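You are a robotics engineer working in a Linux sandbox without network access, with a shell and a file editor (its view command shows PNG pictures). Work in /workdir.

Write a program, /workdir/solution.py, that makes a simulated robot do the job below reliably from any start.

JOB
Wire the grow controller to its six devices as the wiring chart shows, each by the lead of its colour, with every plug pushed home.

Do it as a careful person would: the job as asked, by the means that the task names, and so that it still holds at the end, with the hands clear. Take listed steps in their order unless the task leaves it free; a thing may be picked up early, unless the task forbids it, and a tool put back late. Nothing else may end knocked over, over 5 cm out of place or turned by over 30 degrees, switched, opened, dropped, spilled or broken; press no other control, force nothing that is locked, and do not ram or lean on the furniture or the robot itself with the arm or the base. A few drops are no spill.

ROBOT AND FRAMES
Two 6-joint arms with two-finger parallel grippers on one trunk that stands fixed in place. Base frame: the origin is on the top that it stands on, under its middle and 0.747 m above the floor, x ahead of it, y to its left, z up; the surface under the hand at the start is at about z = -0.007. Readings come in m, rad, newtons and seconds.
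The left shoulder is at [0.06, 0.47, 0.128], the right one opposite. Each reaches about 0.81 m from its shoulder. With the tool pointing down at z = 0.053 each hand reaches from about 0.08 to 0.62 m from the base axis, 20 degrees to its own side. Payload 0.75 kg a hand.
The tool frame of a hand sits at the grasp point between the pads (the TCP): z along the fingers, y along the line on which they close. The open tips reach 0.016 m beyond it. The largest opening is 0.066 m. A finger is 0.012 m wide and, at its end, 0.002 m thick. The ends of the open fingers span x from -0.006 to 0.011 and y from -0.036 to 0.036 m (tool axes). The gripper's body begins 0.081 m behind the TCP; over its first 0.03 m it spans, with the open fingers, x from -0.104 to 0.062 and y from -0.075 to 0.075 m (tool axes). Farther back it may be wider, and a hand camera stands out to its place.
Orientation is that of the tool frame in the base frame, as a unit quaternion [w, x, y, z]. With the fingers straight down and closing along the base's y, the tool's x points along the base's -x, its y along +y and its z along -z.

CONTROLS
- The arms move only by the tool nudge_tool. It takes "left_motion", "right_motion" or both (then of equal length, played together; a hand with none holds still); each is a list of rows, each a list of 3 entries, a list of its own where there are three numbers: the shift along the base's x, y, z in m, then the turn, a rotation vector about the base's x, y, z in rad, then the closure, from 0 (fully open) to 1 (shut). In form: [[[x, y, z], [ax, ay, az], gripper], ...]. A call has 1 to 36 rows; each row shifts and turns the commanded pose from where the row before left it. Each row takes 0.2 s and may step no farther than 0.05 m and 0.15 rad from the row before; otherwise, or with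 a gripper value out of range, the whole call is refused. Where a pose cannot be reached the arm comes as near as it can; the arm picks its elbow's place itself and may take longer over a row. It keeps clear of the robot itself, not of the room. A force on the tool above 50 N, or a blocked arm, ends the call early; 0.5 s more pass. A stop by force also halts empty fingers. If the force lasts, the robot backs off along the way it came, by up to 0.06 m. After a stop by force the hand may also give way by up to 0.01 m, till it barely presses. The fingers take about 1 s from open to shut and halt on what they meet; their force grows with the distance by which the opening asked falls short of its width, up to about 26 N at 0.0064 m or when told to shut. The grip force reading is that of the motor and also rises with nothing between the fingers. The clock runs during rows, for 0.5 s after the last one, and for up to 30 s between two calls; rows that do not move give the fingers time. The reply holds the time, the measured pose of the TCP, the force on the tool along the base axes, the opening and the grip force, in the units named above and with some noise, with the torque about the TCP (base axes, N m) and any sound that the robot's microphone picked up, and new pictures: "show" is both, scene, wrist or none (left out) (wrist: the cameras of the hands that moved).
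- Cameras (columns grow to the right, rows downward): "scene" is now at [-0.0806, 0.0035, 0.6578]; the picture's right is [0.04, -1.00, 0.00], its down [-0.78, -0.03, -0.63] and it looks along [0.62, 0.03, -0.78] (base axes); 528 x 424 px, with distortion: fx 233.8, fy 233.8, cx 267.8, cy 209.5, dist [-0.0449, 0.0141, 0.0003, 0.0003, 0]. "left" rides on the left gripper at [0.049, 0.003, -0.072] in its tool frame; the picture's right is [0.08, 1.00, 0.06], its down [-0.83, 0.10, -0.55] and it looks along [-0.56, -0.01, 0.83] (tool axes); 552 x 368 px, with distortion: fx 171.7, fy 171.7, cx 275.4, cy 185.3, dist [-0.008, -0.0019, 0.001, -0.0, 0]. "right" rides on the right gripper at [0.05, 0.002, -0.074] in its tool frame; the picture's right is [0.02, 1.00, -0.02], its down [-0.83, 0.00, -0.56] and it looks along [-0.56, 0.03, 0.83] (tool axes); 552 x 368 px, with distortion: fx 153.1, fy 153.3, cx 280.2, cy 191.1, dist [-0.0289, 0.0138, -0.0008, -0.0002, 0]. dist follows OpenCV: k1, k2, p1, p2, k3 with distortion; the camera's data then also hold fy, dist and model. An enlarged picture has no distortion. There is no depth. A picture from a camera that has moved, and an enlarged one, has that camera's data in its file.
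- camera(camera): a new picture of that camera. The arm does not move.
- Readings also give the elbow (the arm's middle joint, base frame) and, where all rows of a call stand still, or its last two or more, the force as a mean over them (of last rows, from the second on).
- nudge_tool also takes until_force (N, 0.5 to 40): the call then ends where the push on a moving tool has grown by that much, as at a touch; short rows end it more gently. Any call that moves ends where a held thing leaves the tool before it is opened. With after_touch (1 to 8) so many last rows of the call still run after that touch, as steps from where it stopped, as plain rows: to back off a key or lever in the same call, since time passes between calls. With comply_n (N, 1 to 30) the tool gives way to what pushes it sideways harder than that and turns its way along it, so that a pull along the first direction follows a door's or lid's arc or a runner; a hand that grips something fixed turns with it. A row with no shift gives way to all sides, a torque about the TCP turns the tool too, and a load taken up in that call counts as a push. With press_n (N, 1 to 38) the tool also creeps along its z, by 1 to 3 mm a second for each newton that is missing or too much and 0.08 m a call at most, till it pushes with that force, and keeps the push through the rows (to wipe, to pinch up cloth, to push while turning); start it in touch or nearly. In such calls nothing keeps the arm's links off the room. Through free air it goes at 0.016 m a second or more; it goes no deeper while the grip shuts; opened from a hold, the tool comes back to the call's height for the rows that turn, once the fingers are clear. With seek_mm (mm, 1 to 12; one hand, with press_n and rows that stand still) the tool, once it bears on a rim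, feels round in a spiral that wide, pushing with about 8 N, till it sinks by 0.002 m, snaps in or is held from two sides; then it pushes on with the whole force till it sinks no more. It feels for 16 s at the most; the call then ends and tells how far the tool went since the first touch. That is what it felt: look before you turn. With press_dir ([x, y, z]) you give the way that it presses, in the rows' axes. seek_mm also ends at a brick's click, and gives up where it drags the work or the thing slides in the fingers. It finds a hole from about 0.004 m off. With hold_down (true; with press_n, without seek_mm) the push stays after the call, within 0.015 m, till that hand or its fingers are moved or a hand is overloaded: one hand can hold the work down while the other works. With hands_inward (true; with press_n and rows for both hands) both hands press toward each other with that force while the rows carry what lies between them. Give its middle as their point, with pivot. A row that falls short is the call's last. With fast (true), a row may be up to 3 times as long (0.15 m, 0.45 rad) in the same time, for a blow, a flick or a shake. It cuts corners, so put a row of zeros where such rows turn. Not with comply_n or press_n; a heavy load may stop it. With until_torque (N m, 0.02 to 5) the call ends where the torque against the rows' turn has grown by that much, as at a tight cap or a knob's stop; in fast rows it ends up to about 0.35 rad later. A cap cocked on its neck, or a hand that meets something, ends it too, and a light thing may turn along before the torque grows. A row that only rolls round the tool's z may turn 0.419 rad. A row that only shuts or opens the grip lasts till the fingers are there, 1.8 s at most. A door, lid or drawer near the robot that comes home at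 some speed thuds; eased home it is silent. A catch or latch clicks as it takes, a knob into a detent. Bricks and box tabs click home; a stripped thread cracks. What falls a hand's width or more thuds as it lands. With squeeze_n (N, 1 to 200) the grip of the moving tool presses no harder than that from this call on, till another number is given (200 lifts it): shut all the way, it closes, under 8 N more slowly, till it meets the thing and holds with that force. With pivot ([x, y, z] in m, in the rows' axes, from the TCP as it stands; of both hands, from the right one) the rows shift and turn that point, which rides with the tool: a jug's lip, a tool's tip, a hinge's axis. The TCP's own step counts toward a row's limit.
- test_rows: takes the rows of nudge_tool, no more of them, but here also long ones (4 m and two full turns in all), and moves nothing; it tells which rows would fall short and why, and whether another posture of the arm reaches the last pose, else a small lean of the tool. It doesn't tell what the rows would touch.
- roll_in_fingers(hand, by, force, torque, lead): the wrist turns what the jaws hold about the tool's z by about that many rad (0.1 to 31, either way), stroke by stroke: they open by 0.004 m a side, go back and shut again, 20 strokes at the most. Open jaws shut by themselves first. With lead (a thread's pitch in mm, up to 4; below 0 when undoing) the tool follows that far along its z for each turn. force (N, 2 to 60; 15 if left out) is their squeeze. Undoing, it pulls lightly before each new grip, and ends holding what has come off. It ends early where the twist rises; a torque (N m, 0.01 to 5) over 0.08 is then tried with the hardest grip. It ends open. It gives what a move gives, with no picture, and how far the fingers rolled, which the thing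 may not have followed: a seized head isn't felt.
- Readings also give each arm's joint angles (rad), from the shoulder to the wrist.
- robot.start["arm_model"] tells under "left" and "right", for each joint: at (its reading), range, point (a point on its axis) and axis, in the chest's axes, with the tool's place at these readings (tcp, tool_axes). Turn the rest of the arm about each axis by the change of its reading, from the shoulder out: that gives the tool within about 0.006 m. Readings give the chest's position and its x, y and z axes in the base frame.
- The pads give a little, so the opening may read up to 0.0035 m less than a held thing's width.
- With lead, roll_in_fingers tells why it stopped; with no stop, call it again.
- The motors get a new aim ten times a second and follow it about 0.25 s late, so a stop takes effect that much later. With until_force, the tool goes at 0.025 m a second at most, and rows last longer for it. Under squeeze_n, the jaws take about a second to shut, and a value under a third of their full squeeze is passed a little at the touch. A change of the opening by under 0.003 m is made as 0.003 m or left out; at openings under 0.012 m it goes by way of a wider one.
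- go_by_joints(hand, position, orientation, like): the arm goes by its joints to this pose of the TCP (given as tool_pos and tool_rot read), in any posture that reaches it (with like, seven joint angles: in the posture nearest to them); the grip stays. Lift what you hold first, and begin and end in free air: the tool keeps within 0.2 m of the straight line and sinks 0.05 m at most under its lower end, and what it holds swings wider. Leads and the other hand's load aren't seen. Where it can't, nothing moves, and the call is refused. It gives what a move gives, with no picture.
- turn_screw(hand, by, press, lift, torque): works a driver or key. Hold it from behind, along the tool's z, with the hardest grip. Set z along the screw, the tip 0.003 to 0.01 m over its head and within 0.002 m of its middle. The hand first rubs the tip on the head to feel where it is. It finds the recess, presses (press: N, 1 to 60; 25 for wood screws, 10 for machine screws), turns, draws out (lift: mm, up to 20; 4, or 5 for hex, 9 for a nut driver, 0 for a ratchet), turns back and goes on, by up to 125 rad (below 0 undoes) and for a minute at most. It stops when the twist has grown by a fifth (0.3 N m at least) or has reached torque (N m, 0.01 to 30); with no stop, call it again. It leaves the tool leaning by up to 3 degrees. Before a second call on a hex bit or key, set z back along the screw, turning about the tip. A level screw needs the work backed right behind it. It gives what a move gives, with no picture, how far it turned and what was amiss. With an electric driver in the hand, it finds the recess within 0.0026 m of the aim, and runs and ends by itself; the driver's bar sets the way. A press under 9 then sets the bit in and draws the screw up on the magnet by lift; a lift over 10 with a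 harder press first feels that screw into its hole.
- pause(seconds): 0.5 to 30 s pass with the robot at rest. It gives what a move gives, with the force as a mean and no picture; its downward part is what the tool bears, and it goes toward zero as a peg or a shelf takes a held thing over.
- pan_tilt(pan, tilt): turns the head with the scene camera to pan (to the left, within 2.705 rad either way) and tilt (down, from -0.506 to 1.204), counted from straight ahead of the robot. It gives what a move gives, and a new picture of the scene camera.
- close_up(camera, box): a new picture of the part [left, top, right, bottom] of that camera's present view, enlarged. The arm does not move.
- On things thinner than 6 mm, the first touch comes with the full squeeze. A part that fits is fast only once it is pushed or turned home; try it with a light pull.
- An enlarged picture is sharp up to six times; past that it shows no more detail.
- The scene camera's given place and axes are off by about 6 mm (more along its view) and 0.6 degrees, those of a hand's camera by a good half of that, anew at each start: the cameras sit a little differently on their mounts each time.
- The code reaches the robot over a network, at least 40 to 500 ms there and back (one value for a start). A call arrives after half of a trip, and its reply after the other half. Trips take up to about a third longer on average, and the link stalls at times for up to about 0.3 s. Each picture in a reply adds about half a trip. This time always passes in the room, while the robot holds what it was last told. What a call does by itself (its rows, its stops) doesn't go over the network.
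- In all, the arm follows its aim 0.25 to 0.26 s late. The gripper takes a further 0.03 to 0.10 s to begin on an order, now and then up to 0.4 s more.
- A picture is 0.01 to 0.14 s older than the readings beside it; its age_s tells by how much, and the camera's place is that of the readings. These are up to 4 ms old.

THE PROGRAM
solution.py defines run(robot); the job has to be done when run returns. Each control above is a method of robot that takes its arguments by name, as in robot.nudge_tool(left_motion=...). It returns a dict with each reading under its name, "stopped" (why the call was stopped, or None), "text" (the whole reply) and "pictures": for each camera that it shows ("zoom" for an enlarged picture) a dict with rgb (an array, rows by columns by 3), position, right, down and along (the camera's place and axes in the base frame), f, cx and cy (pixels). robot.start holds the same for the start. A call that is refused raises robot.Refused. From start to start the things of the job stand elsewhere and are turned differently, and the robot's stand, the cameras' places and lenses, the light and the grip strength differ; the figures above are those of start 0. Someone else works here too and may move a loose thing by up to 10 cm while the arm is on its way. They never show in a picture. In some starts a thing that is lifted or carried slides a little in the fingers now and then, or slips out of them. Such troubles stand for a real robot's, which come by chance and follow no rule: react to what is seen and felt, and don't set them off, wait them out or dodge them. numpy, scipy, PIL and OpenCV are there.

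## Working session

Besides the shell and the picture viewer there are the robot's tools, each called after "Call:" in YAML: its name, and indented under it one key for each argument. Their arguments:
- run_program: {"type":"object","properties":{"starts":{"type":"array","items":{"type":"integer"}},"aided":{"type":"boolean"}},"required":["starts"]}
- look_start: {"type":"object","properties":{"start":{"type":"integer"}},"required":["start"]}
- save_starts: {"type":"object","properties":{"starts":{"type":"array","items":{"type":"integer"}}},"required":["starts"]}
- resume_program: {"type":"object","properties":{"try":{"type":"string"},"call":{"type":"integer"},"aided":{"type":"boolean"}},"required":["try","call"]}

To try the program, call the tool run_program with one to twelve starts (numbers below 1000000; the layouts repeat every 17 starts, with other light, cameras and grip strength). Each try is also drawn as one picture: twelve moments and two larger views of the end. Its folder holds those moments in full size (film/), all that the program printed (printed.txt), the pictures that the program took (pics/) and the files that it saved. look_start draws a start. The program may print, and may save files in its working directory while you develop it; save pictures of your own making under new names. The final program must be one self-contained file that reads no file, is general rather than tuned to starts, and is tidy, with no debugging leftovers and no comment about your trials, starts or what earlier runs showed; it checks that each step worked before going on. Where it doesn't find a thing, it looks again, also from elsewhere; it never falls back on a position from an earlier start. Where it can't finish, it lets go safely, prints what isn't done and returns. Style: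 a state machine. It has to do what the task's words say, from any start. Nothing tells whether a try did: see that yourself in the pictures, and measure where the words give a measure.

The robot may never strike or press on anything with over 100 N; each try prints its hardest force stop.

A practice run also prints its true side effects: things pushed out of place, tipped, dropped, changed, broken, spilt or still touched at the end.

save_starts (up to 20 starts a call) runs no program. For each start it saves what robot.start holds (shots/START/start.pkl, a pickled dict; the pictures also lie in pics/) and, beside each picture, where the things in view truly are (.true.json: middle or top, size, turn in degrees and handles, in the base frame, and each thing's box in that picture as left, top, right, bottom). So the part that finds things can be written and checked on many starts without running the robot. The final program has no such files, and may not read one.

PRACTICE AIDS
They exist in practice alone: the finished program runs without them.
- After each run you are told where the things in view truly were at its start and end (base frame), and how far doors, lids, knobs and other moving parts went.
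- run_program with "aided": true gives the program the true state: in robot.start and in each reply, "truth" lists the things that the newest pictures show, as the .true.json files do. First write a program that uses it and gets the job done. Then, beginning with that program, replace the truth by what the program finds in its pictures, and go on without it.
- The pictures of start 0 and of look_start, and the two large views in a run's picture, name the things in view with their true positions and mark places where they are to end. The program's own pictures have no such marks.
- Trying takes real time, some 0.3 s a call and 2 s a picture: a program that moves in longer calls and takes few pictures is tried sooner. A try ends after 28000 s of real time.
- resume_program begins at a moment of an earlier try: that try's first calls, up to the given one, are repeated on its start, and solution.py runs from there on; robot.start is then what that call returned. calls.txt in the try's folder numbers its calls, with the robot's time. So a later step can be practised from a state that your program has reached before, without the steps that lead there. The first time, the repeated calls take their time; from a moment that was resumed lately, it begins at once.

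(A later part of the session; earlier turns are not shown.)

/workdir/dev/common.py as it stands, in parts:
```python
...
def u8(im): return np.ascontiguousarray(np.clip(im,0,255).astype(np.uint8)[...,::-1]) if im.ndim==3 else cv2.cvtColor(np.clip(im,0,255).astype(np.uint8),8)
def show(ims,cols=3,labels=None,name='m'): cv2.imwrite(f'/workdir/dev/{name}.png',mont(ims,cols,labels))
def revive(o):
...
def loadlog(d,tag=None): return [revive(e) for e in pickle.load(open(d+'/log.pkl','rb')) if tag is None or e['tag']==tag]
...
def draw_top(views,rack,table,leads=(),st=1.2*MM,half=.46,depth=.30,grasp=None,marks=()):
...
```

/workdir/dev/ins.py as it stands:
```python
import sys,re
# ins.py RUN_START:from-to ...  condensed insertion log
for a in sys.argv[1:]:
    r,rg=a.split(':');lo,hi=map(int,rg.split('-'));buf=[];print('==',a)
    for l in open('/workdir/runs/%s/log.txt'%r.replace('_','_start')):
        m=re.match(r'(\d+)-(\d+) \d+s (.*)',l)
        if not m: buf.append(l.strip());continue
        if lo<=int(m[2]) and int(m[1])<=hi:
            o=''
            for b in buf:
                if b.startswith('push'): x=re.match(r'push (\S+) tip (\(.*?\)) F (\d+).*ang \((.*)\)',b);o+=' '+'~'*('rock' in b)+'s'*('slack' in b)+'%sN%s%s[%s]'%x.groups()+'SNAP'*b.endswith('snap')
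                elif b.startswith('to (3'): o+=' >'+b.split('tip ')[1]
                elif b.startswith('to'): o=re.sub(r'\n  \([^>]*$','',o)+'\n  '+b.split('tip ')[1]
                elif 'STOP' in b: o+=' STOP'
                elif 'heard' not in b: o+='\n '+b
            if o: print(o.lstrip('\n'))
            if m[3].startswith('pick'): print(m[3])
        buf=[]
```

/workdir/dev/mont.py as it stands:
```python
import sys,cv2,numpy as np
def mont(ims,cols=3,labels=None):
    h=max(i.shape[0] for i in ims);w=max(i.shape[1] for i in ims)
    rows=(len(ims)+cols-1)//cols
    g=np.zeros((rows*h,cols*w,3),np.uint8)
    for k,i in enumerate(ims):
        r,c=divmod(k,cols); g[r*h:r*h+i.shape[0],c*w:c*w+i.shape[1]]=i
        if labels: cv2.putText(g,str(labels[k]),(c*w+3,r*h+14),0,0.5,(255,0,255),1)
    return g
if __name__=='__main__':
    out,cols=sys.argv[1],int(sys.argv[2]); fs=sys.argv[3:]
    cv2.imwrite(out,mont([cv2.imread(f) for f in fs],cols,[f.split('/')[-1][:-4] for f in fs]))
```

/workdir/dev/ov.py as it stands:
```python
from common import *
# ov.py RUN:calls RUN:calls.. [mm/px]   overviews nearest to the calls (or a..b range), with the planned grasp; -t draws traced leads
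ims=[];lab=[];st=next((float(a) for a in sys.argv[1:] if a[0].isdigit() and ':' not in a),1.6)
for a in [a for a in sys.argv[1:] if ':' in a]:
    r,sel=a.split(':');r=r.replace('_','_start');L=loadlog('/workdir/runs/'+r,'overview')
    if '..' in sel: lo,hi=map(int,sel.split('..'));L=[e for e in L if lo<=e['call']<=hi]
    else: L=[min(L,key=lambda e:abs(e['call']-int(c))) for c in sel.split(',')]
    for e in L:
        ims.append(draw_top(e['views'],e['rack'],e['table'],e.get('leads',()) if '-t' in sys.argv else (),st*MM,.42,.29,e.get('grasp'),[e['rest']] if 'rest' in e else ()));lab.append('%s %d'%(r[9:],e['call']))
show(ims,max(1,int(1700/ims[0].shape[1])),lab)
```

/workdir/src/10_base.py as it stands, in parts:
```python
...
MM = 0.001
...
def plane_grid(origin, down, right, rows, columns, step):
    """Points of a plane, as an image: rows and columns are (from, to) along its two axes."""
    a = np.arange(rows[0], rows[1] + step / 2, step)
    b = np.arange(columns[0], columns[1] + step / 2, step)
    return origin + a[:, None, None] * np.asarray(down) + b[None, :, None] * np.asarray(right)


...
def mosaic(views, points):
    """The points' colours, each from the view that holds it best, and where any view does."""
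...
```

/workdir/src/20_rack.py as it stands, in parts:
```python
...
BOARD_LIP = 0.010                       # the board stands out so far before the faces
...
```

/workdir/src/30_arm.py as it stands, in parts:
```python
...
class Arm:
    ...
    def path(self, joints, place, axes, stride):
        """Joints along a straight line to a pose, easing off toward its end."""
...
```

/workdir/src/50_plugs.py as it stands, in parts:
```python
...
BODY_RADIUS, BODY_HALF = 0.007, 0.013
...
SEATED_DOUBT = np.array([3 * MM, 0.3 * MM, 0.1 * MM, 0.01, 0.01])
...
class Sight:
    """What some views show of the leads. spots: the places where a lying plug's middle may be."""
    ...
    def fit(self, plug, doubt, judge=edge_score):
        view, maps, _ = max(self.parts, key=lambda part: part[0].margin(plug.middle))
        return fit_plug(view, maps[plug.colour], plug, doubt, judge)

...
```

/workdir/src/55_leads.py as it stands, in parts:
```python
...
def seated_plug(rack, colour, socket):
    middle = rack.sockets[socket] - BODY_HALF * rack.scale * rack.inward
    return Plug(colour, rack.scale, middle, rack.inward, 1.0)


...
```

View /workdir/dev/m.png

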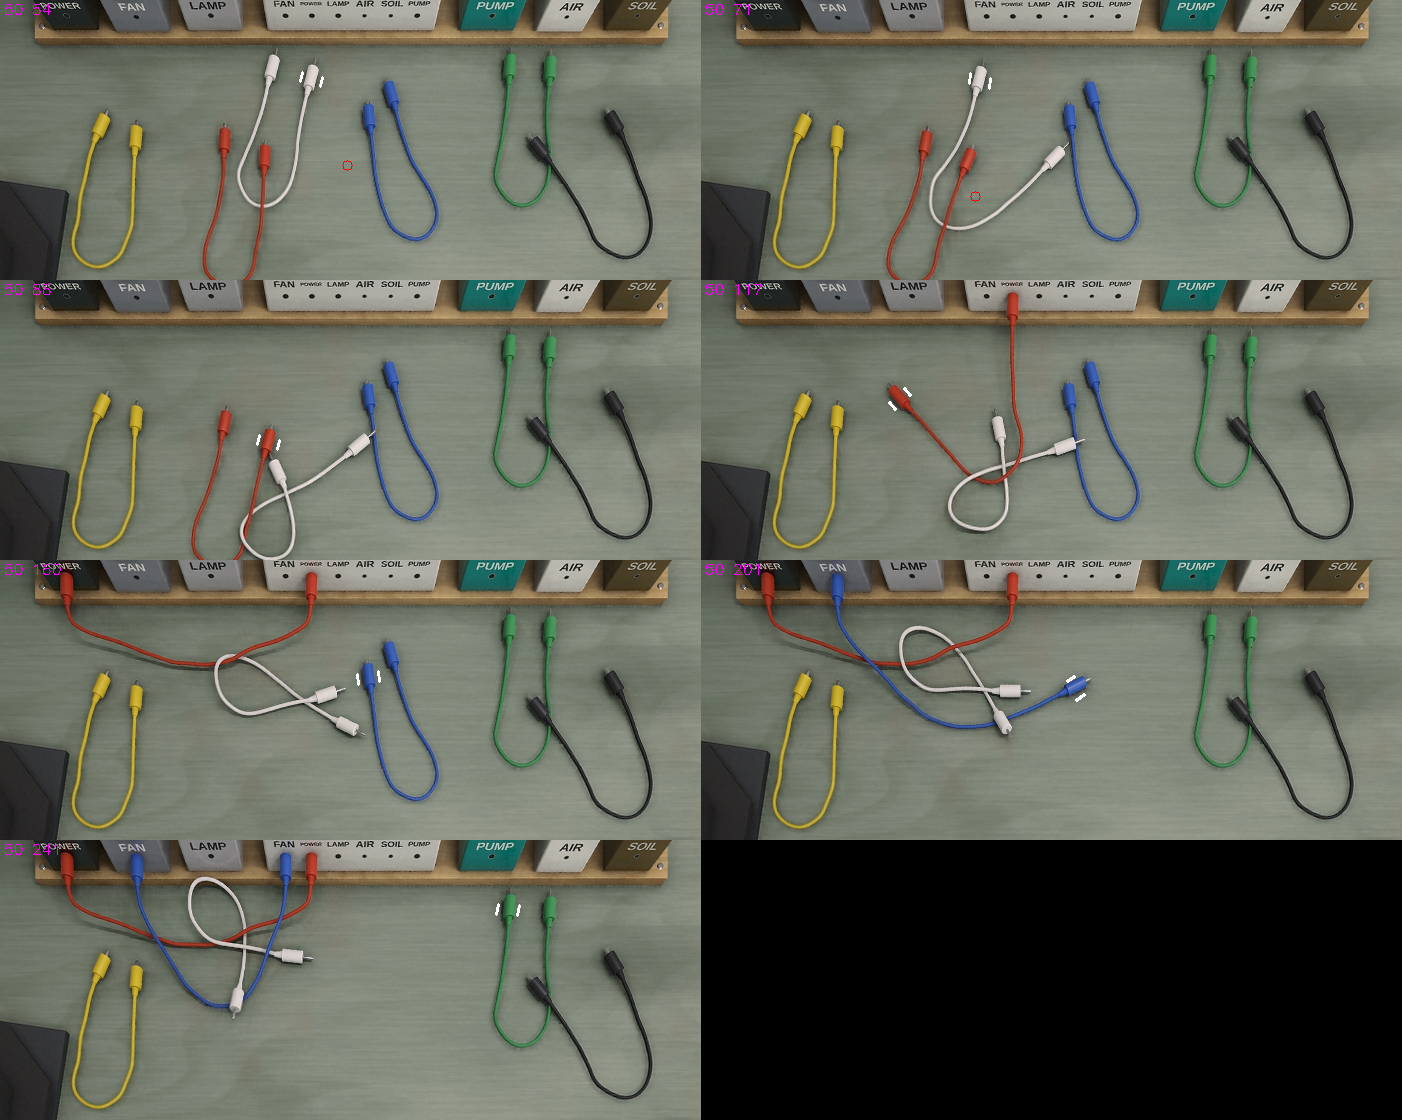

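```bash
cd /workdir && python dev/ov.py 025_59:245..330 1.2 >/dev/null 2>&1; grep -n "heard\|UNSEAT" runs/025_start59/log.txt | cut -c1-120 | head -40; python dev/ins.py 025_59:305-350 | cut -c1-170; ls dev; cat dev/harness.py; which gcc; python -c "import mujoco"
```

```text
18:  [72] heard: snap
37:  [100] heard: snap
65:  [161] heard: snap
84:  [189] heard: snap
111:  [237] heard: snap
134:  [280] heard: snap
148:UNSEATED {6}
263:  [449] heard: snap
288:  [495] heard: snap
321:  [548] heard: snap
345:  [592] heard: snap
375:  [631] heard: snap
392:  [657] heard: snap
== 025_59:305-350
 UNSEATED {6}
 8N(8.7 -0.9 0.1)16[-0.1 0.7] 10N(8.9 -0.7 0.1)21[-0.1 0.7] 12N(9.5 -0.7 0.1)18[-0.3 0.4] 14N(10.0 -0.7 0.3)27[-0.4 0.4] ~14N(10.0 -0.4 0.2)39[-0.5 1.8] ~14N(10.7 -1.0 0.
 in socket: out 1.1 sc 0.73
 in socket: out 1.3 sc 0.70
  (2.7 -1.9 -0.9)
 4N(6.2 -2.0 0.4)7[-0.5 0.1] 8N(6.2 -2.2 0.2)31[-0.2 0.1] 11N(6.3 -2.0 0.2)30[-0.1 0.2] 14N(6.4 -2.2 -0.2)39[-0.1 -0.1] 17N(7.4 -1.4 -0.3)42[-0.4 0.0] ~17N(8.1 0.6 -0.4)3
a.png
aid.py
all0.png
all1.png
an1.py
base0.py
build.sh
common.py
e_cal.py
e_hand.py
e_ins.py
e_jam0.py
e_jam1.py
e_job.py
e_push.py
e_rep.py
ed.py
fing.py
fing2.py
fit.py
geo.py
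harness.py
hd.py
hd2.py
held_data.py
ins.py
jams.pkl
jams_data.py
kin0.py
lint.py
m.png
m2.png
mont.py
ov.py
plot.py
rack0.py
racks.pkl
racks.py
sfm.py
snaps.py
stat.py
sum.py
t_any.py
t_chart.py
t_col.py
t_cov.py
t_dim.py
t_elb.py
t_fit.py
t_fit2.py
t_fit3.py
t_h2.py
t_h3.py
t_h4.py
t_h5.py
t_h6.py
t_h7.py
t_head.py
t_held.py
t_hov.py
t_hv.py
t_lead.py
t_lead2.py
t_plan.py
t_rack.py
t_rack2.py
t_rack3.py
t_reach.py
t_seat.py
t_slip.py
t_smoke.py
t_top.py
t_wall.py
t_why.py
t_z.py

# ======== dev harness (not part of the final program)
import pickle, sys, time, traceback
np.set_printoptions(precision=2, suppress=True, linewidth=220)
LOG=[];KEEP={}
def dbg(*a): print(*a,file=_logf);_logf.flush()
def keep(tag,**kw): LOG.append(dict(tag=tag,call=Spy.n,**kw))
class Spy:
    n=0;last=None;truth={}
    def __init__(s,robot): s._r=robot;s.start=robot.start;s.Refused=robot.Refused;s.note(robot.start)
    def note(s,r):
        t=r.get('truth')
        if t: Spy.truth=[x for x in (t['things'] if isinstance(t,dict) else t) if 'plug' in x['name']]
    def __getattr__(s,name):
        f=getattr(s._r,name)
        def g(**kw):
            t=time.time();r=f(**kw);Spy.n+=1;s.note(r)
            if 'time' in r: Spy.last=r
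            LOG.append(dict(tag='call',call=Spy.n,name=name,kw=kw,dt=time.time()-t,r={k:v for k,v in r.items() if k!='pictures'}))
            if r['stopped']: dbg('  [%d] STOP'%Spy.n,r['stopped'])
            for l in r['text'].split('\n'):
                if 'sound' in l.lower() or 'heard' in l.lower(): dbg('  [%d]'%Spy.n,l[:200])
            return r
        return g
def wrapf(owner,name,after):
    f=owner[name] if isinstance(owner,dict) else getattr(owner,name)
    def g(*a,**kw):
        out=f(*a,**kw);after(out,*a,**kw);return out
    if isinstance(owner,dict): owner[name]=g
    else: setattr(owner,name,g)
def _mv(out,arm,place,axes=None,**kw):
    place=np.reshape(place,(-1,3))[-1];e=(arm.pose[0]-place)/MM;keep('move',side=arm.side,q=arm.joints,cmd=arm.command,err=e,kw=kw)
    if VERBOSE: dbg('  [%d] move'%Spy.n,arm.side,np.round(place/MM),'err',np.round(e,1),'w %.1f'%(arm.opening/MM))
VERBOSE=True
wrapf(Arm,'move',_mv)
def _sv(out,c):
    if not VERBOSE: return
    m=np.linalg.norm(c.misses(c.state),axis=1);e=c.sightings[-1][0]
    dbg('solve n',len(m),c.sightings[-1][2],'med %.2f max %.1f'%(out,m.max()),np.degrees(e.error[:9]),e.error[9:]/MM,'rack',c.rack.centre/MM)
wrapf(Calibration,'solve',_sv)
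_lc=locate_camera
def locate_camera(arm,views):
    m=arm.mount_place.copy();keep('fingers',side=arm.side,views=views,mount=m);_lc(arm,views);dbg('camera',arm.side,m/MM,'shift',(arm.mount_place-m)/MM)
def run(robot):
    global _logf
    _logf=open('log.txt','w');t=time.time();LOG.clear();Spy.n=0
    try:
        import signal
        def late(*a): raise TimeoutError('watchdog')
        signal.signal(signal.SIGALRM,late);signal.alarm(3000)
    except Exception as e: dbg('no watchdog',e)
    try: main(Spy(robot))
    except Exception: dbg(traceback.format_exc());print('EXC',traceback.format_exc()[-300:])
    finally:
        dbg('calls',Spy.n,'real %.0f'%(time.time()-t),'sim',Spy.last and Spy.last['time'])
        def plain(o):
            if isinstance(o,dict): return {k:plain(v) for k,v in o.items()}
            if isinstance(o,(list,tuple)): return [plain(v) for v in o]
            if hasattr(o,'__dict__'): return {'__class__':type(o).__name__,**{k:plain(v) for k,v in o.__dict__.items() if k!='robot'}}
            return o
        pickle.dump(plain(LOG),open('log.pkl','wb'))which: no gcc in (/usr/local/sbin:/usr/local/bin:/usr/sbin:/usr/bin:/sbin:/bin)
```

View /workdir/dev/m.png

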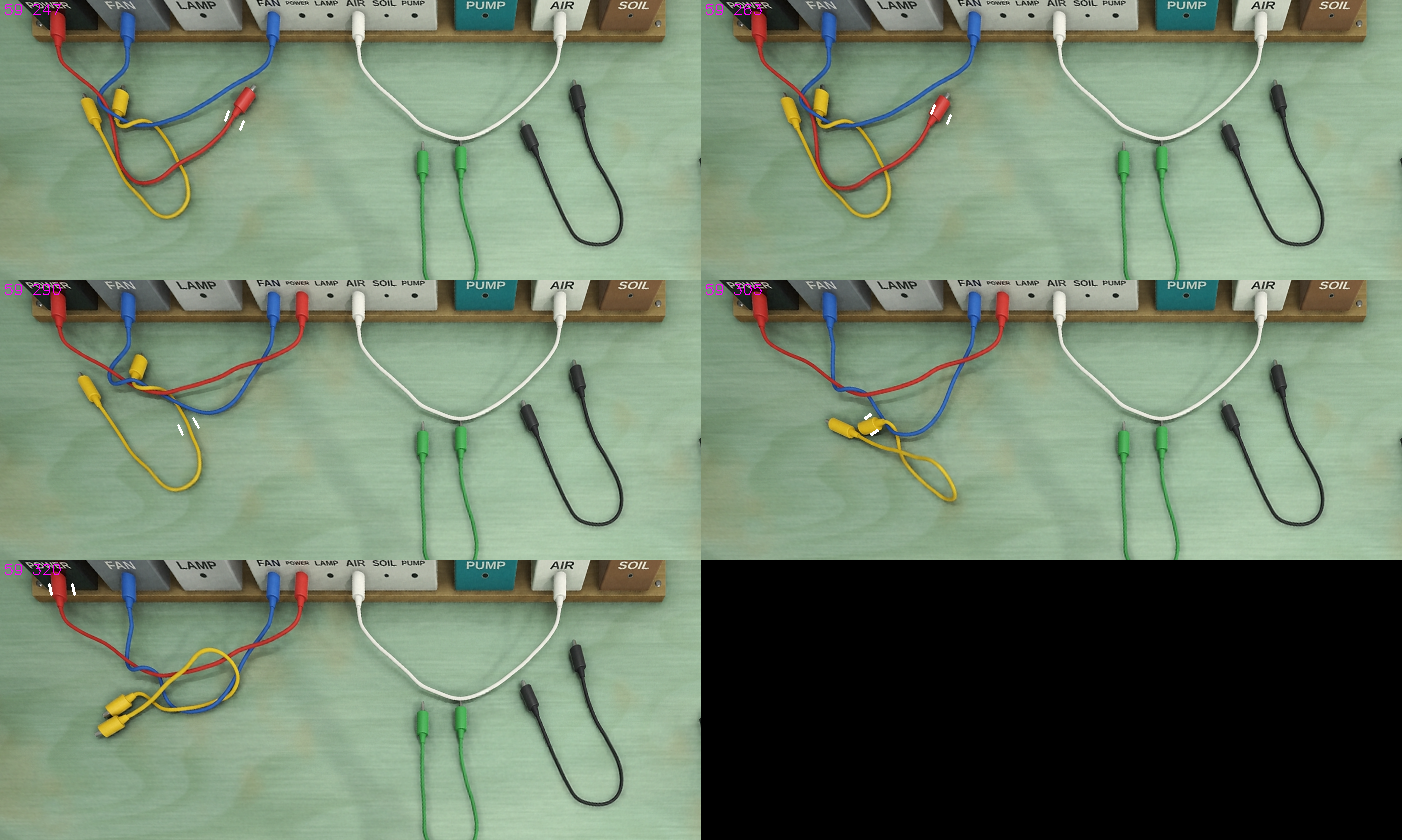

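```bash
cd /workdir && cat dev/common.py; cat > dev/t_out.py <<'E'
import sys;sys.path.insert(0,'/workdir/dev')
from common import *
from multiprocessing import Pool
import glob
def f(d):
    L=load(d.split('/')[1]);res={}
    for e in L:
        if e['tag']!='overview' or not e['seated']: continue
        rack=e['rack'];origin=np.r_[rack.centre[:2],e['table']+BODY_RADIUS*rack.scale]
        spots=plane_grid(origin,-rack.inward,rack.left,(BOARD_LIP+BODY_RADIUS,0.42),(-.56,.56),4*MM).reshape(-1,3)
        s=Sight(e['views'][:3],spots,rack.scale)
        for c,ss in dict(red=(1,6),blue=(0,7),yellow=(2,8),white=(3,10),green=(4,11),black=(5,9)).items():
            for k in ss:
                if k in e['seated']:
                    p=seated_plug(rack,c,k);q=s.fit(p,SEATED_DOUBT)
                    res.setdefault(k,[]).append((e['call'],(p.middle-q.middle)@p.axis/MM,q.score))
    heard=[(e['call'],e['name'],e['r'].get('heard')) for e in L if e['tag']=='call' and e['r'].get('heard') and (e['name']!='nudge_tool' or 'snap' not in str(e['r']['heard']))]
    return d,res,heard
if __name__=='__main__':
    R=Pool(6).map(f,sorted(glob.glob('runs/%s_start*'%sys.argv[1])))
    import pickle;pickle.dump(R,open('/tmp/out.pkl','wb'))
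    for d,res,heard in R:
        print(d,heard)
        print('   med',' '.join('%d:%.1f'%(k,np.median(np.array(v)[:,1])) for k,v in sorted(res.items())))
        for k,v in sorted(res.items()):
            v=np.array(v)
            if np.ptp(v[:,1])>1.0: print('    ',k,' '.join('%.1f/%.0f'%(a,100*b) for _,a,b in v))
E
nproc; time python dev/t_out.py 025
```

```text
import sys,glob,json,pickle,os,time;os.system('rm -f /workdir/dev/m.png');sys.path.insert(0,'/workdir/dev')
for _f in sorted(glob.glob('/workdir/src/*.py')): exec(compile(open(_f).read(),_f,'exec'))
from mont import mont
np.set_printoptions(precision=2,suppress=True,linewidth=200)
def loadview(f):
    c=json.load(open(f[:-4]+'.json'));c['rgb']=cv2.imread(f)[...,::-1].copy();return View(c)
def truth0(s):
    seen={}
    for c in('scene','left','right'):
        for t in json.load(open(f'/workdir/shots/{s}/pics/000_{c}.true.json'))['things']:
            if 'plug' in t['name']:seen[tuple(t['centre'])]=t
    return list(seen.values())
def table_z(s): return float(np.median([t['foot_top_z'][0] for t in truth0(s%17)]))
def u8(im): return np.ascontiguousarray(np.clip(im,0,255).astype(np.uint8)[...,::-1]) if im.ndim==3 else cv2.cvtColor(np.clip(im,0,255).astype(np.uint8),8)
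def show(ims,cols=3,labels=None,name='m'): cv2.imwrite(f'/workdir/dev/{name}.png',mont(ims,cols,labels))
def revive(o):
    if isinstance(o,dict):
        if '__class__' in o:
            x=object.__new__(globals()[o['__class__']]);x.__dict__.update({k:revive(v) for k,v in o.items() if k!='__class__'})
            if o['__class__']=='Calibration': x.sightings=[([y for y in x.eyes if getattr(y,'side',0)==getattr(e,'side',0)][0],*r) for e,*r in x.sightings]
            return x
        return {k:revive(v) for k,v in o.items()}
    if isinstance(o,list): return [revive(v) for v in o]
    return o
def loadlog(d,tag=None): return [revive(e) for e in pickle.load(open(d+'/log.pkl','rb')) if tag is None or e['tag']==tag]
class Play: pass
WIRING=dict(red=(1,6),blue=(0,7),yellow=(2,8),white=(3,10),green=(4,11),black=(5,9))
BGR=dict(red=(0,255,255),blue=(0,200,255),yellow=(255,0,0),white=(200,0,200),green=(255,0,255),black=(0,255,0))
def table_spots(rack,table):
    o=np.r_[rack.centre[:2],table+BODY_RADIUS*rack.scale]
    return plane_grid(o,-rack.inward,rack.left,(BOARD_LIP+BODY_RADIUS,.42),(-.56,.56),2*MM).reshape(-1,3)
def draw_top(views,rack,table,leads=(),st=1.2*MM,half=.46,depth=.30,grasp=None,marks=()):
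    g=plane_grid(np.r_[rack.centre[:2],table+.003],-rack.inward,-rack.left,(-.045,depth),(-half,half),st);im=u8(mosaic(views,g)[0]);eye=views[0].place
    def px(p,flat=False):
        if not flat: p=eye+(p-eye)*(table+.003-eye[2])/(p[2]-eye[2])
        l=rack.local(p);return (int((half-l[1])/st+.5),int((.045-l[0])/st+.5))
    for L in leads:
        for x in L.course: cv2.circle(im,px(x),1,BGR[L.colour],-1)
        for k,p in enumerate(L.plugs):
            cv2.line(im,px(p.along(-.013)),px(p.along(.013)),BGR[L.colour],2 if p.score else 1)
            if not L.seated[k]: cv2.putText(im,'LR'[k] if p.score else 'lr'[k]+'?',px(p.along(.03)),0,.4,(0,0,0),1)
    if grasp:
        for s in(-1,1): cv2.line(im,*[px(grasp.place+grasp.axes@(FINGER_END+[x,s*(grasp.opening/2+.001),0])) for x in(-.005,.005)],(255,255,255),2)
    for m in marks: cv2.circle(im,px(m),5,(0,0,255),1)
    return im
2multiprocessing.pool.RemoteTraceback: 
"""
Traceback (most recent call last):
  File "/workdir/dev/t_out.py", line 6, in f
    L=load(d.split('/')[1]);res={}
      ^^^^
NameError: name 'load' is not defined. Did you mean: 'Lead'?
"""

The above exception was the direct cause of the following exception:

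Traceback (most recent call last):
  File "/workdir/dev/t_out.py", line 20, in <module>
    R=Pool(6).map(f,sorted(glob.glob('runs/%s_start*'%sys.argv[1])))
NameError: name 'load' is not defined

real	0m0.490s
user	0m0.574s
sys	0m0.125s
```

```bash
cd /workdir && sed -i "s/L=load(d.split('\/')\[1\])/L=loadlog(d)/; s/Pool(6)/Pool(2)/" dev/t_out.py && time python dev/t_out.py 025
```

```text
runs/025_start47 []
   med 0:0.1 1:-0.2 2:0.2 3:0.1 4:0.0 5:-0.7 6:-0.0 7:-0.2 8:0.4 9:0.2 10:0.2 11:-0.1
runs/025_start50 [(397, 'nudge_tool', 'thud')]
   med 0:-0.3 1:-0.2 2:0.5 4:-0.1 5:-0.5 6:-0.5 7:-0.5 8:0.5 9:1.0 10:0.2 11:-0.7
runs/025_start55 [(378, 'nudge_tool', 'thud')]
   med 0:0.1 1:-0.4 2:-0.0 3:-0.3 4:-0.1 5:-0.3 6:-1.9 7:0.1 8:0.4 9:0.4 10:-0.0 11:-0.2
     9 1.7/66 0.3/79 0.4/78 0.4/78 0.4/78 0.4/79 0.4/79 0.5/79 0.4/78 0.5/78 0.4/78 0.4/78 0.4/78 0.5/78 0.4/78 0.5/79 0.5/79 0.5/79
runs/025_start56 []
   med 0:-0.4 1:0.4 2:0.4 3:0.2 4:-0.3 5:-0.8 6:-1.0 7:-0.5 8:0.2 9:1.1 10:-0.6 11:0.0
     10 0.9/69 -0.6/67 0.1/67 -0.2/67 -0.7/66 -0.1/67 -0.6/67 -0.6/67 -0.2/67 -0.7/67 -0.7/66
     11 7.4/63 0.1/88 -0.0/87 0.0/87 0.0/87 -0.0/87 -0.0/87 0.0/87 0.0/87 0.0/87 0.0/87 0.0/87 0.0/87 0.0/87 -0.0/87
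runs/025_start58 []
   med 0:-0.2 1:-0.0 2:0.3 3:-0.5 4:0.4 5:-0.5 6:0.3 7:-0.2 8:0.3 9:1.0 10:0.1 11:-0.2
     8 3.1/74 0.7/75 0.6/75 0.6/76 0.5/74 0.5/74 0.5/75 0.4/75 0.3/74 0.2/73 0.2/73 0.3/73 0.3/73 0.3/73 0.3/73 0.3/73 0.3/73 0.3/73
runs/025_start59 []
   med 0:0.6 1:0.0 2:0.5 3:-0.3 4:-0.2 5:0.4 6:0.8 7:0.5 8:0.3 9:0.7 10:0.3 11:0.1
     0 -0.1/88 -0.2/88 -0.2/88 -0.2/88 -0.2/88 -0.2/79 -0.0/79 -0.0/80 0.3/84 0.3/82 0.5/80 0.6/82 0.6/82 0.5/83 0.7/84 0.7/85 0.9/85 0.8/85 0.8/85 0.8/85 0.8/85 0.8/85 0.8/85 1.0/85 0.9/86 1.0/86
     6 0.8/71 0.7/71 0.9/69 -4.0/60 0.6/61 1.3/63 1.2/65 1.3/66 1.2/65 0.9/63 0.7/60 0.4/61 0.7/61 0.7/60 0.6/60 0.6/60 0.5/60 1.3/62 1.2/65 1.3/63
     7 -0.6/87 -0.7/86 -0.7/86 -0.6/86 -0.7/86 -0.5/86 -0.0/82 0.3/82 0.3/83 0.5/86 0.5/86 0.5/85 0.5/85 0.5/85 0.5/85 0.6/85 0.6/85 0.6/84 0.5/84 0.6/84 0.5/84 0.5/84 0.6/84 0.5/84 0.6/84 0.6/84 0.6/84
runs/025_start60 []
   med 0:-0.4 1:-0.5 2:0.1 3:-0.3 4:-0.1 5:-0.6 6:-0.4 7:-0.6 8:-0.2 9:0.2 10:-0.2 11:-0.0
runs/025_start61 []
   med 0:-0.3 1:-0.3 2:0.0 3:-0.3 4:-0.4 5:-0.4 6:0.1 7:-0.3 8:0.2 9:0.6 10:0.1 11:-0.0
runs/025_start63 []
   med 0:-0.2 1:-0.4 2:0.2 3:0.0 4:-0.3 5:-1.2 6:-1.5 7:-0.6 8:-0.1 9:0.1 10:-0.2 11:-0.4
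runs/025_start64 []
   med 0:0.2 1:-0.2 2:0.4 3:0.3 4:0.0 5:-0.4 6:-0.6 7:-0.2 8:0.5 9:0.8 10:0.4 11:-0.1
runs/025_start66 []
   med 0:1.1 1:0.2 2:0.8 3:0.3 4:-0.1 5:-0.8 6:-0.0 7:-0.2 8:0.4 9:0.7 10:-1.0 11:-0.2
runs/025_start69 []
   med 0:0.1 1:0.2 2:1.6 3:0.2 4:0.1 5:-0.3 6:0.4 7:0.2 8:0.8 9:1.1 10:0.6 11:-0.3
real	0m59.676s
user	1m53.882s
sys	0m1.080s
```

```bash
cd /workdir && ls runs/025_start59 runs/025_start59/film | head -40; cat runs/025_start59/printed.txt | tail -5; for s in 56:97-158 55:189-250 58:120-180 63:503-560; do python dev/ins.py 025_$s | cut -c1-700; done
```

```text
runs/025_start59:
calls.txt
film
film.png
log.pkl
log.txt
pics
printed.txt
solution.py

runs/025_start59/film:
00_0s.png
01_38s.png
02_95s.png
03_138s.png
04_201s.png
05_287s.png
06_450s.png
07_627s.png
08_774s.png
09_911s.png
10_1126s.png
11_1272s.png
Not done: the red lead is not home in its device
home 11 troubles 6 calls 777
== 025_56:97-158
pick>carry  w-1.5 touch -6.9 table -6.8 held mid (2.0 0.0 10.8) tilt 20.0 yaw -0.0 sc 0.87
 held mid (1.8 -0.1 11.1) tilt 18.4 yaw -0.5 sc 0.85 w 11.8 tip (-35.5 1.0 33.8)
 held mid (2.0 -0.1 10.8) tilt 18.1 yaw -0.5 sc 0.85 w 11.8 tip (-15.0 -1.7 -0.4)
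  (-3.7 -0.5 -0.6) >(-0.4 0.4 -1.8) 3N(-0.1 0.5 -1.4)18[0.2 -0.3] 6N(2.6 0.5 -0.7)15[-0.4 -0.2] 8N(5.6 0.2 -0.4)19[-0.4 0.3]
 7N(7.1 0.5 -0.7)22[-0.3 -0.1] 0N(7.1 0.3 -0.5)12[-0.3 -0.2]
 in socket: out 6.0 sc 0.85
 in socket: out 6.2 sc 0.84
  (4.7 0.3 0.2)
 STOP 4N(5.5 0.3 -0.6)2[0.3 -0.2] 2N(5.4 0.6 -0.7)30[0.4 -0.1] STOP 2N(5.5 0.3 -0.6)4[0.3 -0.2] 0N(5.5 0.5 -0.6)11[0.3 -0.1] 0N(5.5 0.3 -0.7)10[0.3 -0.3] STOP ~0N(5.5 2.2 -1.0)4[0.6 2.6] STOP ~-2N(5.3 0.2 -0.4)2[0.0 -1.4] ~-4N(4.9 1.5 0.8)7[2.9 -0.2] ~-4N(4.6 2.4 1.5)15[-2.1 -0.1] -4N(2.6 2.6 2.0)8[0.3 -0.2] -4N(1.8 2.4 2.1)7[0.3 -0.2] -4N(1.2 2.4 1.8)11[0.4 -0.2] 0N(1.2 2.5 2.3)13[0.4 -0.3]
 8N(7.9 0.2 0.1)17[-0.3 0.2] 10N(10.7 0.5 0.1)23[-0.4 0.4] 12N(13.9 0.5 0.2)24[-0.4 0.1]SNAP 12N(14.2 0.8 0.1)36[-0.3 0.6] 0N(14.3 0.7 -0.0)3[-0.1 0.6]
== 025_55:189-250
pick>carry  w-1.2 touch -5.4 table -5.1 held mid (3.4 -0.0 10.1) tilt 20.2 yaw -0.0 sc 0.86
 held mid (3.0 -0.0 10.5) tilt 21.5 yaw -0.3 sc 0.72 w 11.8 tip (-35.3 0.2 28.2)
 held mid (3.6 0.3 10.1) tilt 23.3 yaw -0.2 sc 0.67 w 11.8 tip (-15.0 -0.1 0.1)
  (-4.7 0.0 -0.5) >(0.6 0.1 -0.1) 3N(1.6 0.9 0.3)7[-0.2 0.0] 6N(2.0 0.3 0.3)11[-0.4 0.1] 8N(2.1 0.3 0.3)13[-0.4 0.2] ~8N(3.7 0.5 0.0)17[-0.7 2.1] ~8N(4.1 0.2 0.2)13[-0.9 -1.0]
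 7N(4.2 0.4 0.0)18[-0.8 0.1] 0N(4.2 0.5 -0.1)4[-0.8 -0.2]
 in socket: out 3.1 sc 0.74
 in socket: out 3.6 sc 0.73 >(2.8 1.8 0.6)
 4N(2.8 1.5 1.8)6[-0.3 0.1] 8N(2.8 1.5 2.0)12[-0.4 0.4] STOP 11N(4.6 2.6 3.1)2[-1.1 0.7] 9N(4.7 2.4 3.7)22[-0.6 0.7] 9N(4.7 2.6 3.9)18[-0.4 0.7] ~9N(4.8 3.6 3.1)18[-0.5 3.1] ~9N(5.3 1.0 4.2)18[-0.7 -2.1] ~9N(5.7 3.0 2.2)20[1.8 1.1] STOP ~9N(5.5 2.8 4.4)1[-3.0 -0.2] 7N(5.7 2.7 2.6)14[-0.8 0.9] 7N(5.7 3.1 2.6)13[-0.7 0.4] 7N(5.7 3.1 2.6)13[-0.7 0.4] 0N(5.7 3.2 2.5)13[-0.7 0.4]
 8N(6.2 -0.4 0.2)13[-0.1 0.5] 10N(8.0 -0.2 0.5)16[-0.5 0.5]SNAP 12N(8.0 -0.3 0.5)19[-0.5 0.5] 0N(7.9 0.0 0.5)4[-0.5 0.6]
== 025_58:120-180
pick>carry  w-1.3 touch -8.7 table -8.7 held mid (3.3 -0.0 10.5) tilt 20.1 yaw 0.0 sc 0.91
 held mid (3.5 0.1 10.1) tilt 22.0 yaw 0.0 sc 0.84 w 12.2 tip (-33.8 -1.6 30.9)
 held mid (3.4 0.1 10.2) tilt 21.8 yaw -0.0 sc 0.85 w 12.2 tip (-17.0 1.3 -0.8)
  (-3.5 -0.2 0.3) >(1.6 -0.3 -0.8) 3N(1.8 -0.3 -0.8)13[0.2 0.1] 6N(2.2 -0.1 -0.6)15[-0.0 0.2] 8N(4.2 0.0 -0.3)15[-0.5 -0.1]
 7N(4.3 -0.0 -0.5)26[-0.3 -0.5] 0N(4.3 0.1 -0.5)2[-0.3 -0.4]
 in socket: out 5.1 sc 0.80
 in socket: out 5.4 sc 0.80
  (1.1 0.8 0.5)
 4N(1.7 -0.3 -0.3)16[0.1 0.2] 8N(2.5 -2.4 0.1)21[-0.2 -0.1] 11N(3.1 -2.4 -0.4)34[-0.3 -0.1] 14N(3.2 -2.8 -0.9)37[-0.3 -0.2] 17N(3.9 -3.4 -0.8)35[-0.4 -0.4] ~17N(4.8 -2.3 -1.1)46[-0.6 2.1] ~17N(5.6 -4.8 -3.6)28[-0.9 -3.9] ~17N(6.0 -2.6 -4.9)47[2.2 -1.0] ~17N(6.5 -2.4 -2.0)39[-3.2 -0.4] STOP 20N(6.5 -2.2 -2.5)6[-1.7 -0.5] 18N(6.4 -2.9 -3.0)47[-1.0 -1.7] STOP 18N(6.5 -2.7 -3.0)4[-1.0 -1.7] 0N(6.3 -2.0 -2.0)16[-0.9 -1.1]
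 8N(5.6 0.3 -0.0)18[0.0 -0.1] 10N(5.7 0.1 -0.0)24[-0.0 -0.3] 12N(6.0 0.3 0.0)28[-0.2 -0.6] 14N(6.5 0.1 0.0)29[-0.4 -0.8] ~14N(8.5 0.1 0.0)30[-0.8 1.1]SNAP 12N(8.5 0.1 0.0)29[-0.9 0.9] 0N(8.6 0.2 0.0)9[-0.9 0.9]
== 025_63:503-560
pick>carry  w-1.1 touch -1.6 table -1.6 held mid (7.9 0.0 8.5) tilt 20.1 yaw 0.0 sc 0.71
 held mid (7.7 -0.1 6.0) tilt 18.1 yaw 0.3 sc 0.59 w 12.5 tip (-35.4 -1.1 32.8)
 held mid (7.9 -0.2 6.0) tilt 18.6 yaw 0.0 sc 0.60 w 12.5 tip (-14.9 1.5 -0.6)
  (-3.8 0.2 0.3) >(2.1 0.2 0.0) 3N(2.9 -0.1 -0.1)13[0.0 0.2] 6N(3.0 0.0 -0.1)19[0.0 0.2] 8N(3.7 0.4 -0.1)19[-0.1 0.5] ~8N(8.3 0.7 0.2)11[-0.6 2.4]
 8N(8.9 0.4 0.5)25[-0.5 0.7] 10N(9.0 0.3 0.5)30[-0.4 0.3] 12N(9.0 0.3 0.5)37[-0.3 0.2] 14N(9.0 0.3 0.5)33[-0.3 0.2] ~14N(8.9 0.5 0.5)34[-0.4 0.5] ~14N(9.0 0.4 0.6)32[-0.5 -0.1] ~14N(8.3 0.6 0.1)40[1.0 0.3] ~14N(8.7 0.5 0.7)35[-2.3 0.6] 17N(8.9 0.5 0.4)40[-0.9 1.1] ~17N(8.2 1.4 0.8)38[-0.8 2.4] ~17N(8.7 0.4 1.0)39[-1.0 -1.2] ~17N(7.0 1.5 0.5)40[3.0 0.2] ~17N(8.5 1.3 1.3)42[-4.1 0.6] 0N(8.4 1.1 1.4)6[-4.1 0.6]
 in socket: out 3.5 sc 0.51
 in socket: out 3.8 sc 0.54 >(3.5 0.4 -0.4)
 4N(3.2 1.5 -1.3)19[0.2 0.2] 8N(4.4 2.2 -0.8)19[-0.3 0.5] 11N(4.7 2.4 -0.8)29[-0.4 0.7] 14N(4.7 2.4 -0.9)29[-0.4 0.5] 17N(4.8 3.1 -1.0)33[-0.5 0.6] ~17N(8.1 3.8 -1.8)26[-1.0 4.2]SNAP 12N(8.2 3.7 -1.9)27[-1.0 4.2] 0N(8.2 3.4 -2.0)1[-1.0 3.9]
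```

```bash
cd /workdir && cat > /tmp/a.py <<'E'
import sys;sys.path.insert(0,'/workdir/dev')
from common import *
L=loadlog('runs/025_start59','overview');ims=[];lab=[]
for k in(0,7,6):
  for e in [L[i] for i in (6,8,10,12,16,len(L)-1)]:
    rack=e['rack'];g=plane_grid(rack.sockets[k],-rack.inward,-rack.left,(-.012,.05),(-.02,.02),.18*MM)
    im=u8(mosaic(e['views'],g)[0]);cv2.line(im,(0,211),(300,211),(0,0,255),1);cv2.line(im,(111,0),(111,400),(0,0,255),1)
    ims.append(im);lab.append('%d %d'%(k,e['call']))
show(ims,6,lab)
E
python /tmp/a.py
```

```text
(no output)
```

View /workdir/dev/m.png

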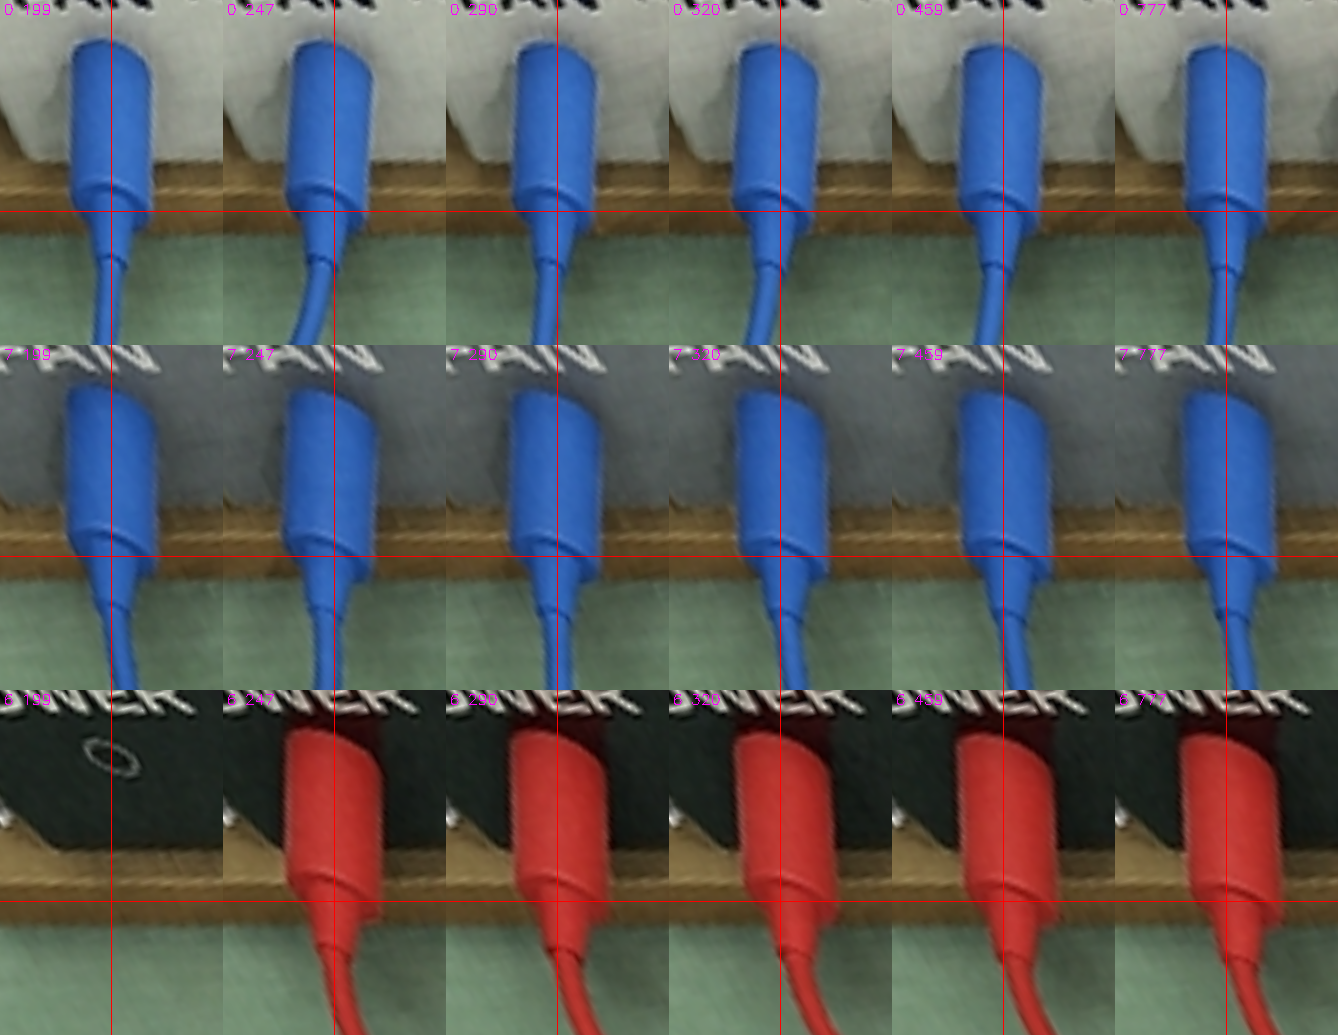

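```bash
cd /workdir && cat > dev/fin.py <<'E'
import sys;sys.path.insert(0,'/workdir/dev')
from common import *
ims=[];lab=[];which=[int(x) for x in (sys.argv[2] if len(sys.argv)>2 else '-1').split(',')];st=float(sys.argv[3]) if len(sys.argv)>3 else 1.3
for d in sorted(glob.glob('runs/%s_start*'%sys.argv[1])):
    L=[e for e in pickle.load(open(d+'/log.pkl','rb')) if e['tag']=='overview']
    for k in which:
        e=revive(L[k]);s=int(d.split('start')[1])
        ims.append(draw_top(e['views'],e['rack'],e['table'],st=st*MM,half=.42,depth=.30 if len(which)>1 or k>=0 else .2));lab.append('%d L%d'%(s,s%17))
show(ims,2 if st<1.6 else 3 if len(which)==1 else 4,lab)
E
python dev/fin.py 025 0,-1 2.0
```

```text
(no output)
```

View /workdir/dev/m.png

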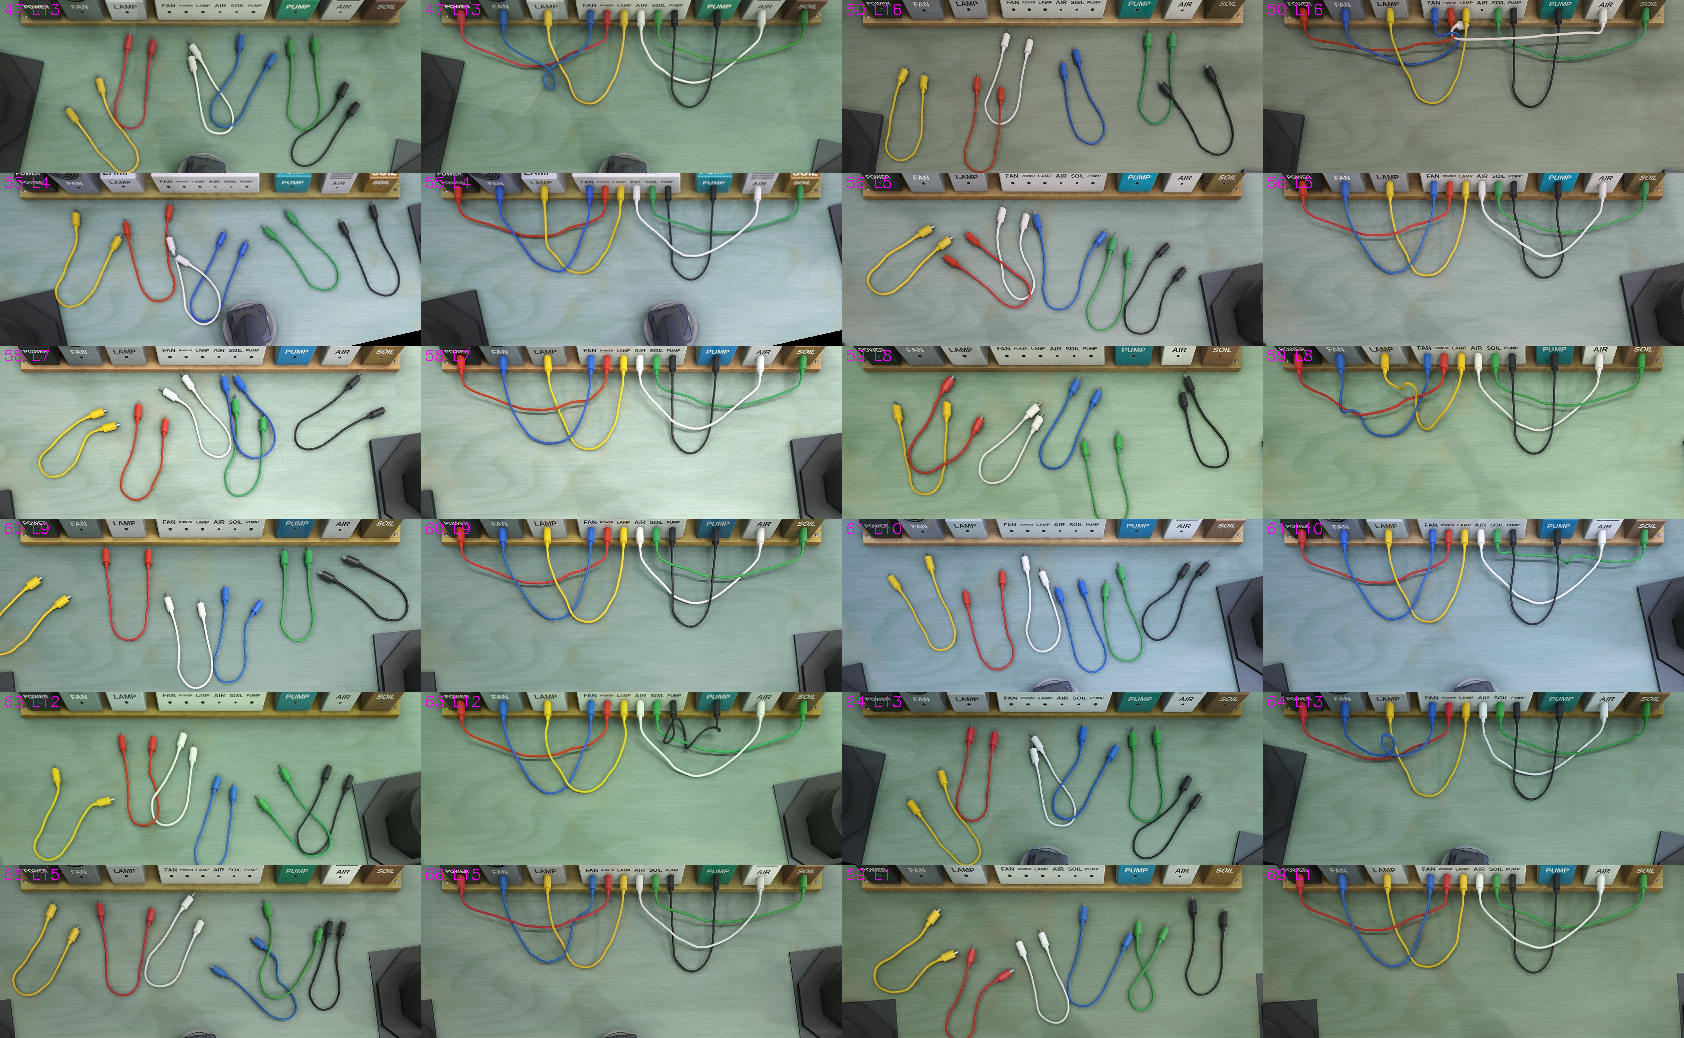

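```bash
cd /workdir && python dev/ov.py 025_63:50..215,503 1.3 2>&1 | tail -3 ; ls dev/m.png || python dev/ov.py 025_63:50..215 1.3 | tail -1; python dev/sum.py 025_start63 -a | cut -c1-110
```

```text
    if '..' in sel: lo,hi=map(int,sel.split('..'));L=[e for e in L if lo<=e['call']<=hi]
                    ^^^^^
ValueError: invalid literal for int() with base 10: '215,503'
== 025_start63 L12 HOME 12 calls 556 real 1388 sim 973.5 picks 20 clear 0 snaps 12
54 R gre0>4 (181 -106) h40 c0.1: w-1.1.> !press_home@71 green plug has not snapped. grip_behind 11N/11.8 shove
88 R gre1>11 (81 -178) h-31 c0.1: w-1.1.> 12N/12.3
115 R bla0>5 (103 -307) h-109 c0.1: w-1.1.> 12N/10.8
144 R bla1>9 (138 -211) h-115 c3.7 DRAW: !approach@146 black not where seen
154 R bla1>9 (137 -211) h-115 c3.9 DRAW: !approach@156 black not where seen
164 R bla1>9 (137 -211) h-115 c4.2 DRAW: !STOP !draw@171 right arm was stopped: sto w2.2
179 R bla1>9 (183 -166) h-138 c3.1 DRAW: !approach@181 black not where seen
189 R bla1>9 (183 -166) h-138 c3.8 DRAW: !approach@191 black not where seen
199 R bla1>9 (183 -166) h-137 c4.4 DRAW: w12.2
214 R whi1>10 (82 34) h-6 c0.1: w-1.1.> !press_home@231 white plug has not snapped. grip_behind 14N/11.6 shove
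249 R whi0>3 (56 6) h57 c0.1: w-1.1...> 10N/13.5
277 L red0>6 (120 74) h73 c0.1: w-1.1...>~ 8N/7.1
307 L red1>1 (73 200) h10 c0.1: w-1.1.> !press_home@325 red plug has not snapped i> grip_behind !STOP 14N/7.7 
343 L blu0>7 (138 -36) h-26 c0.7: w-1.4.>~~ !press_home@363 blue plug has not snapped . grip_behind 11N/6.2 sh
380 L blu1>0 (135 60) h-75 c0.1: w-1.4..>~ 8N/9.0
409 L yel1>2 (165 225) h-62 c2.1 VIA: w-1.1 lay(150 88)
426 L yel0>8 (183 222) h68 c0.6: w-1.1..> 12N/8.3
456 R yel1>2 (119 73) h-84 c0.1: w-1.1.> 10N/7.5
484 R bla1>9 (110 -144) h-106 c6.7 VIA: w-1.1 lay(133 -207)
503 R bla1>9 (135 -198) h17 c0.6: w-1.1...>~~~~~~~~~ !press_home@536 black plug has not snapped> grip_behind 1
556 :ls: cannot access 'dev/m.png': No such file or directory
```

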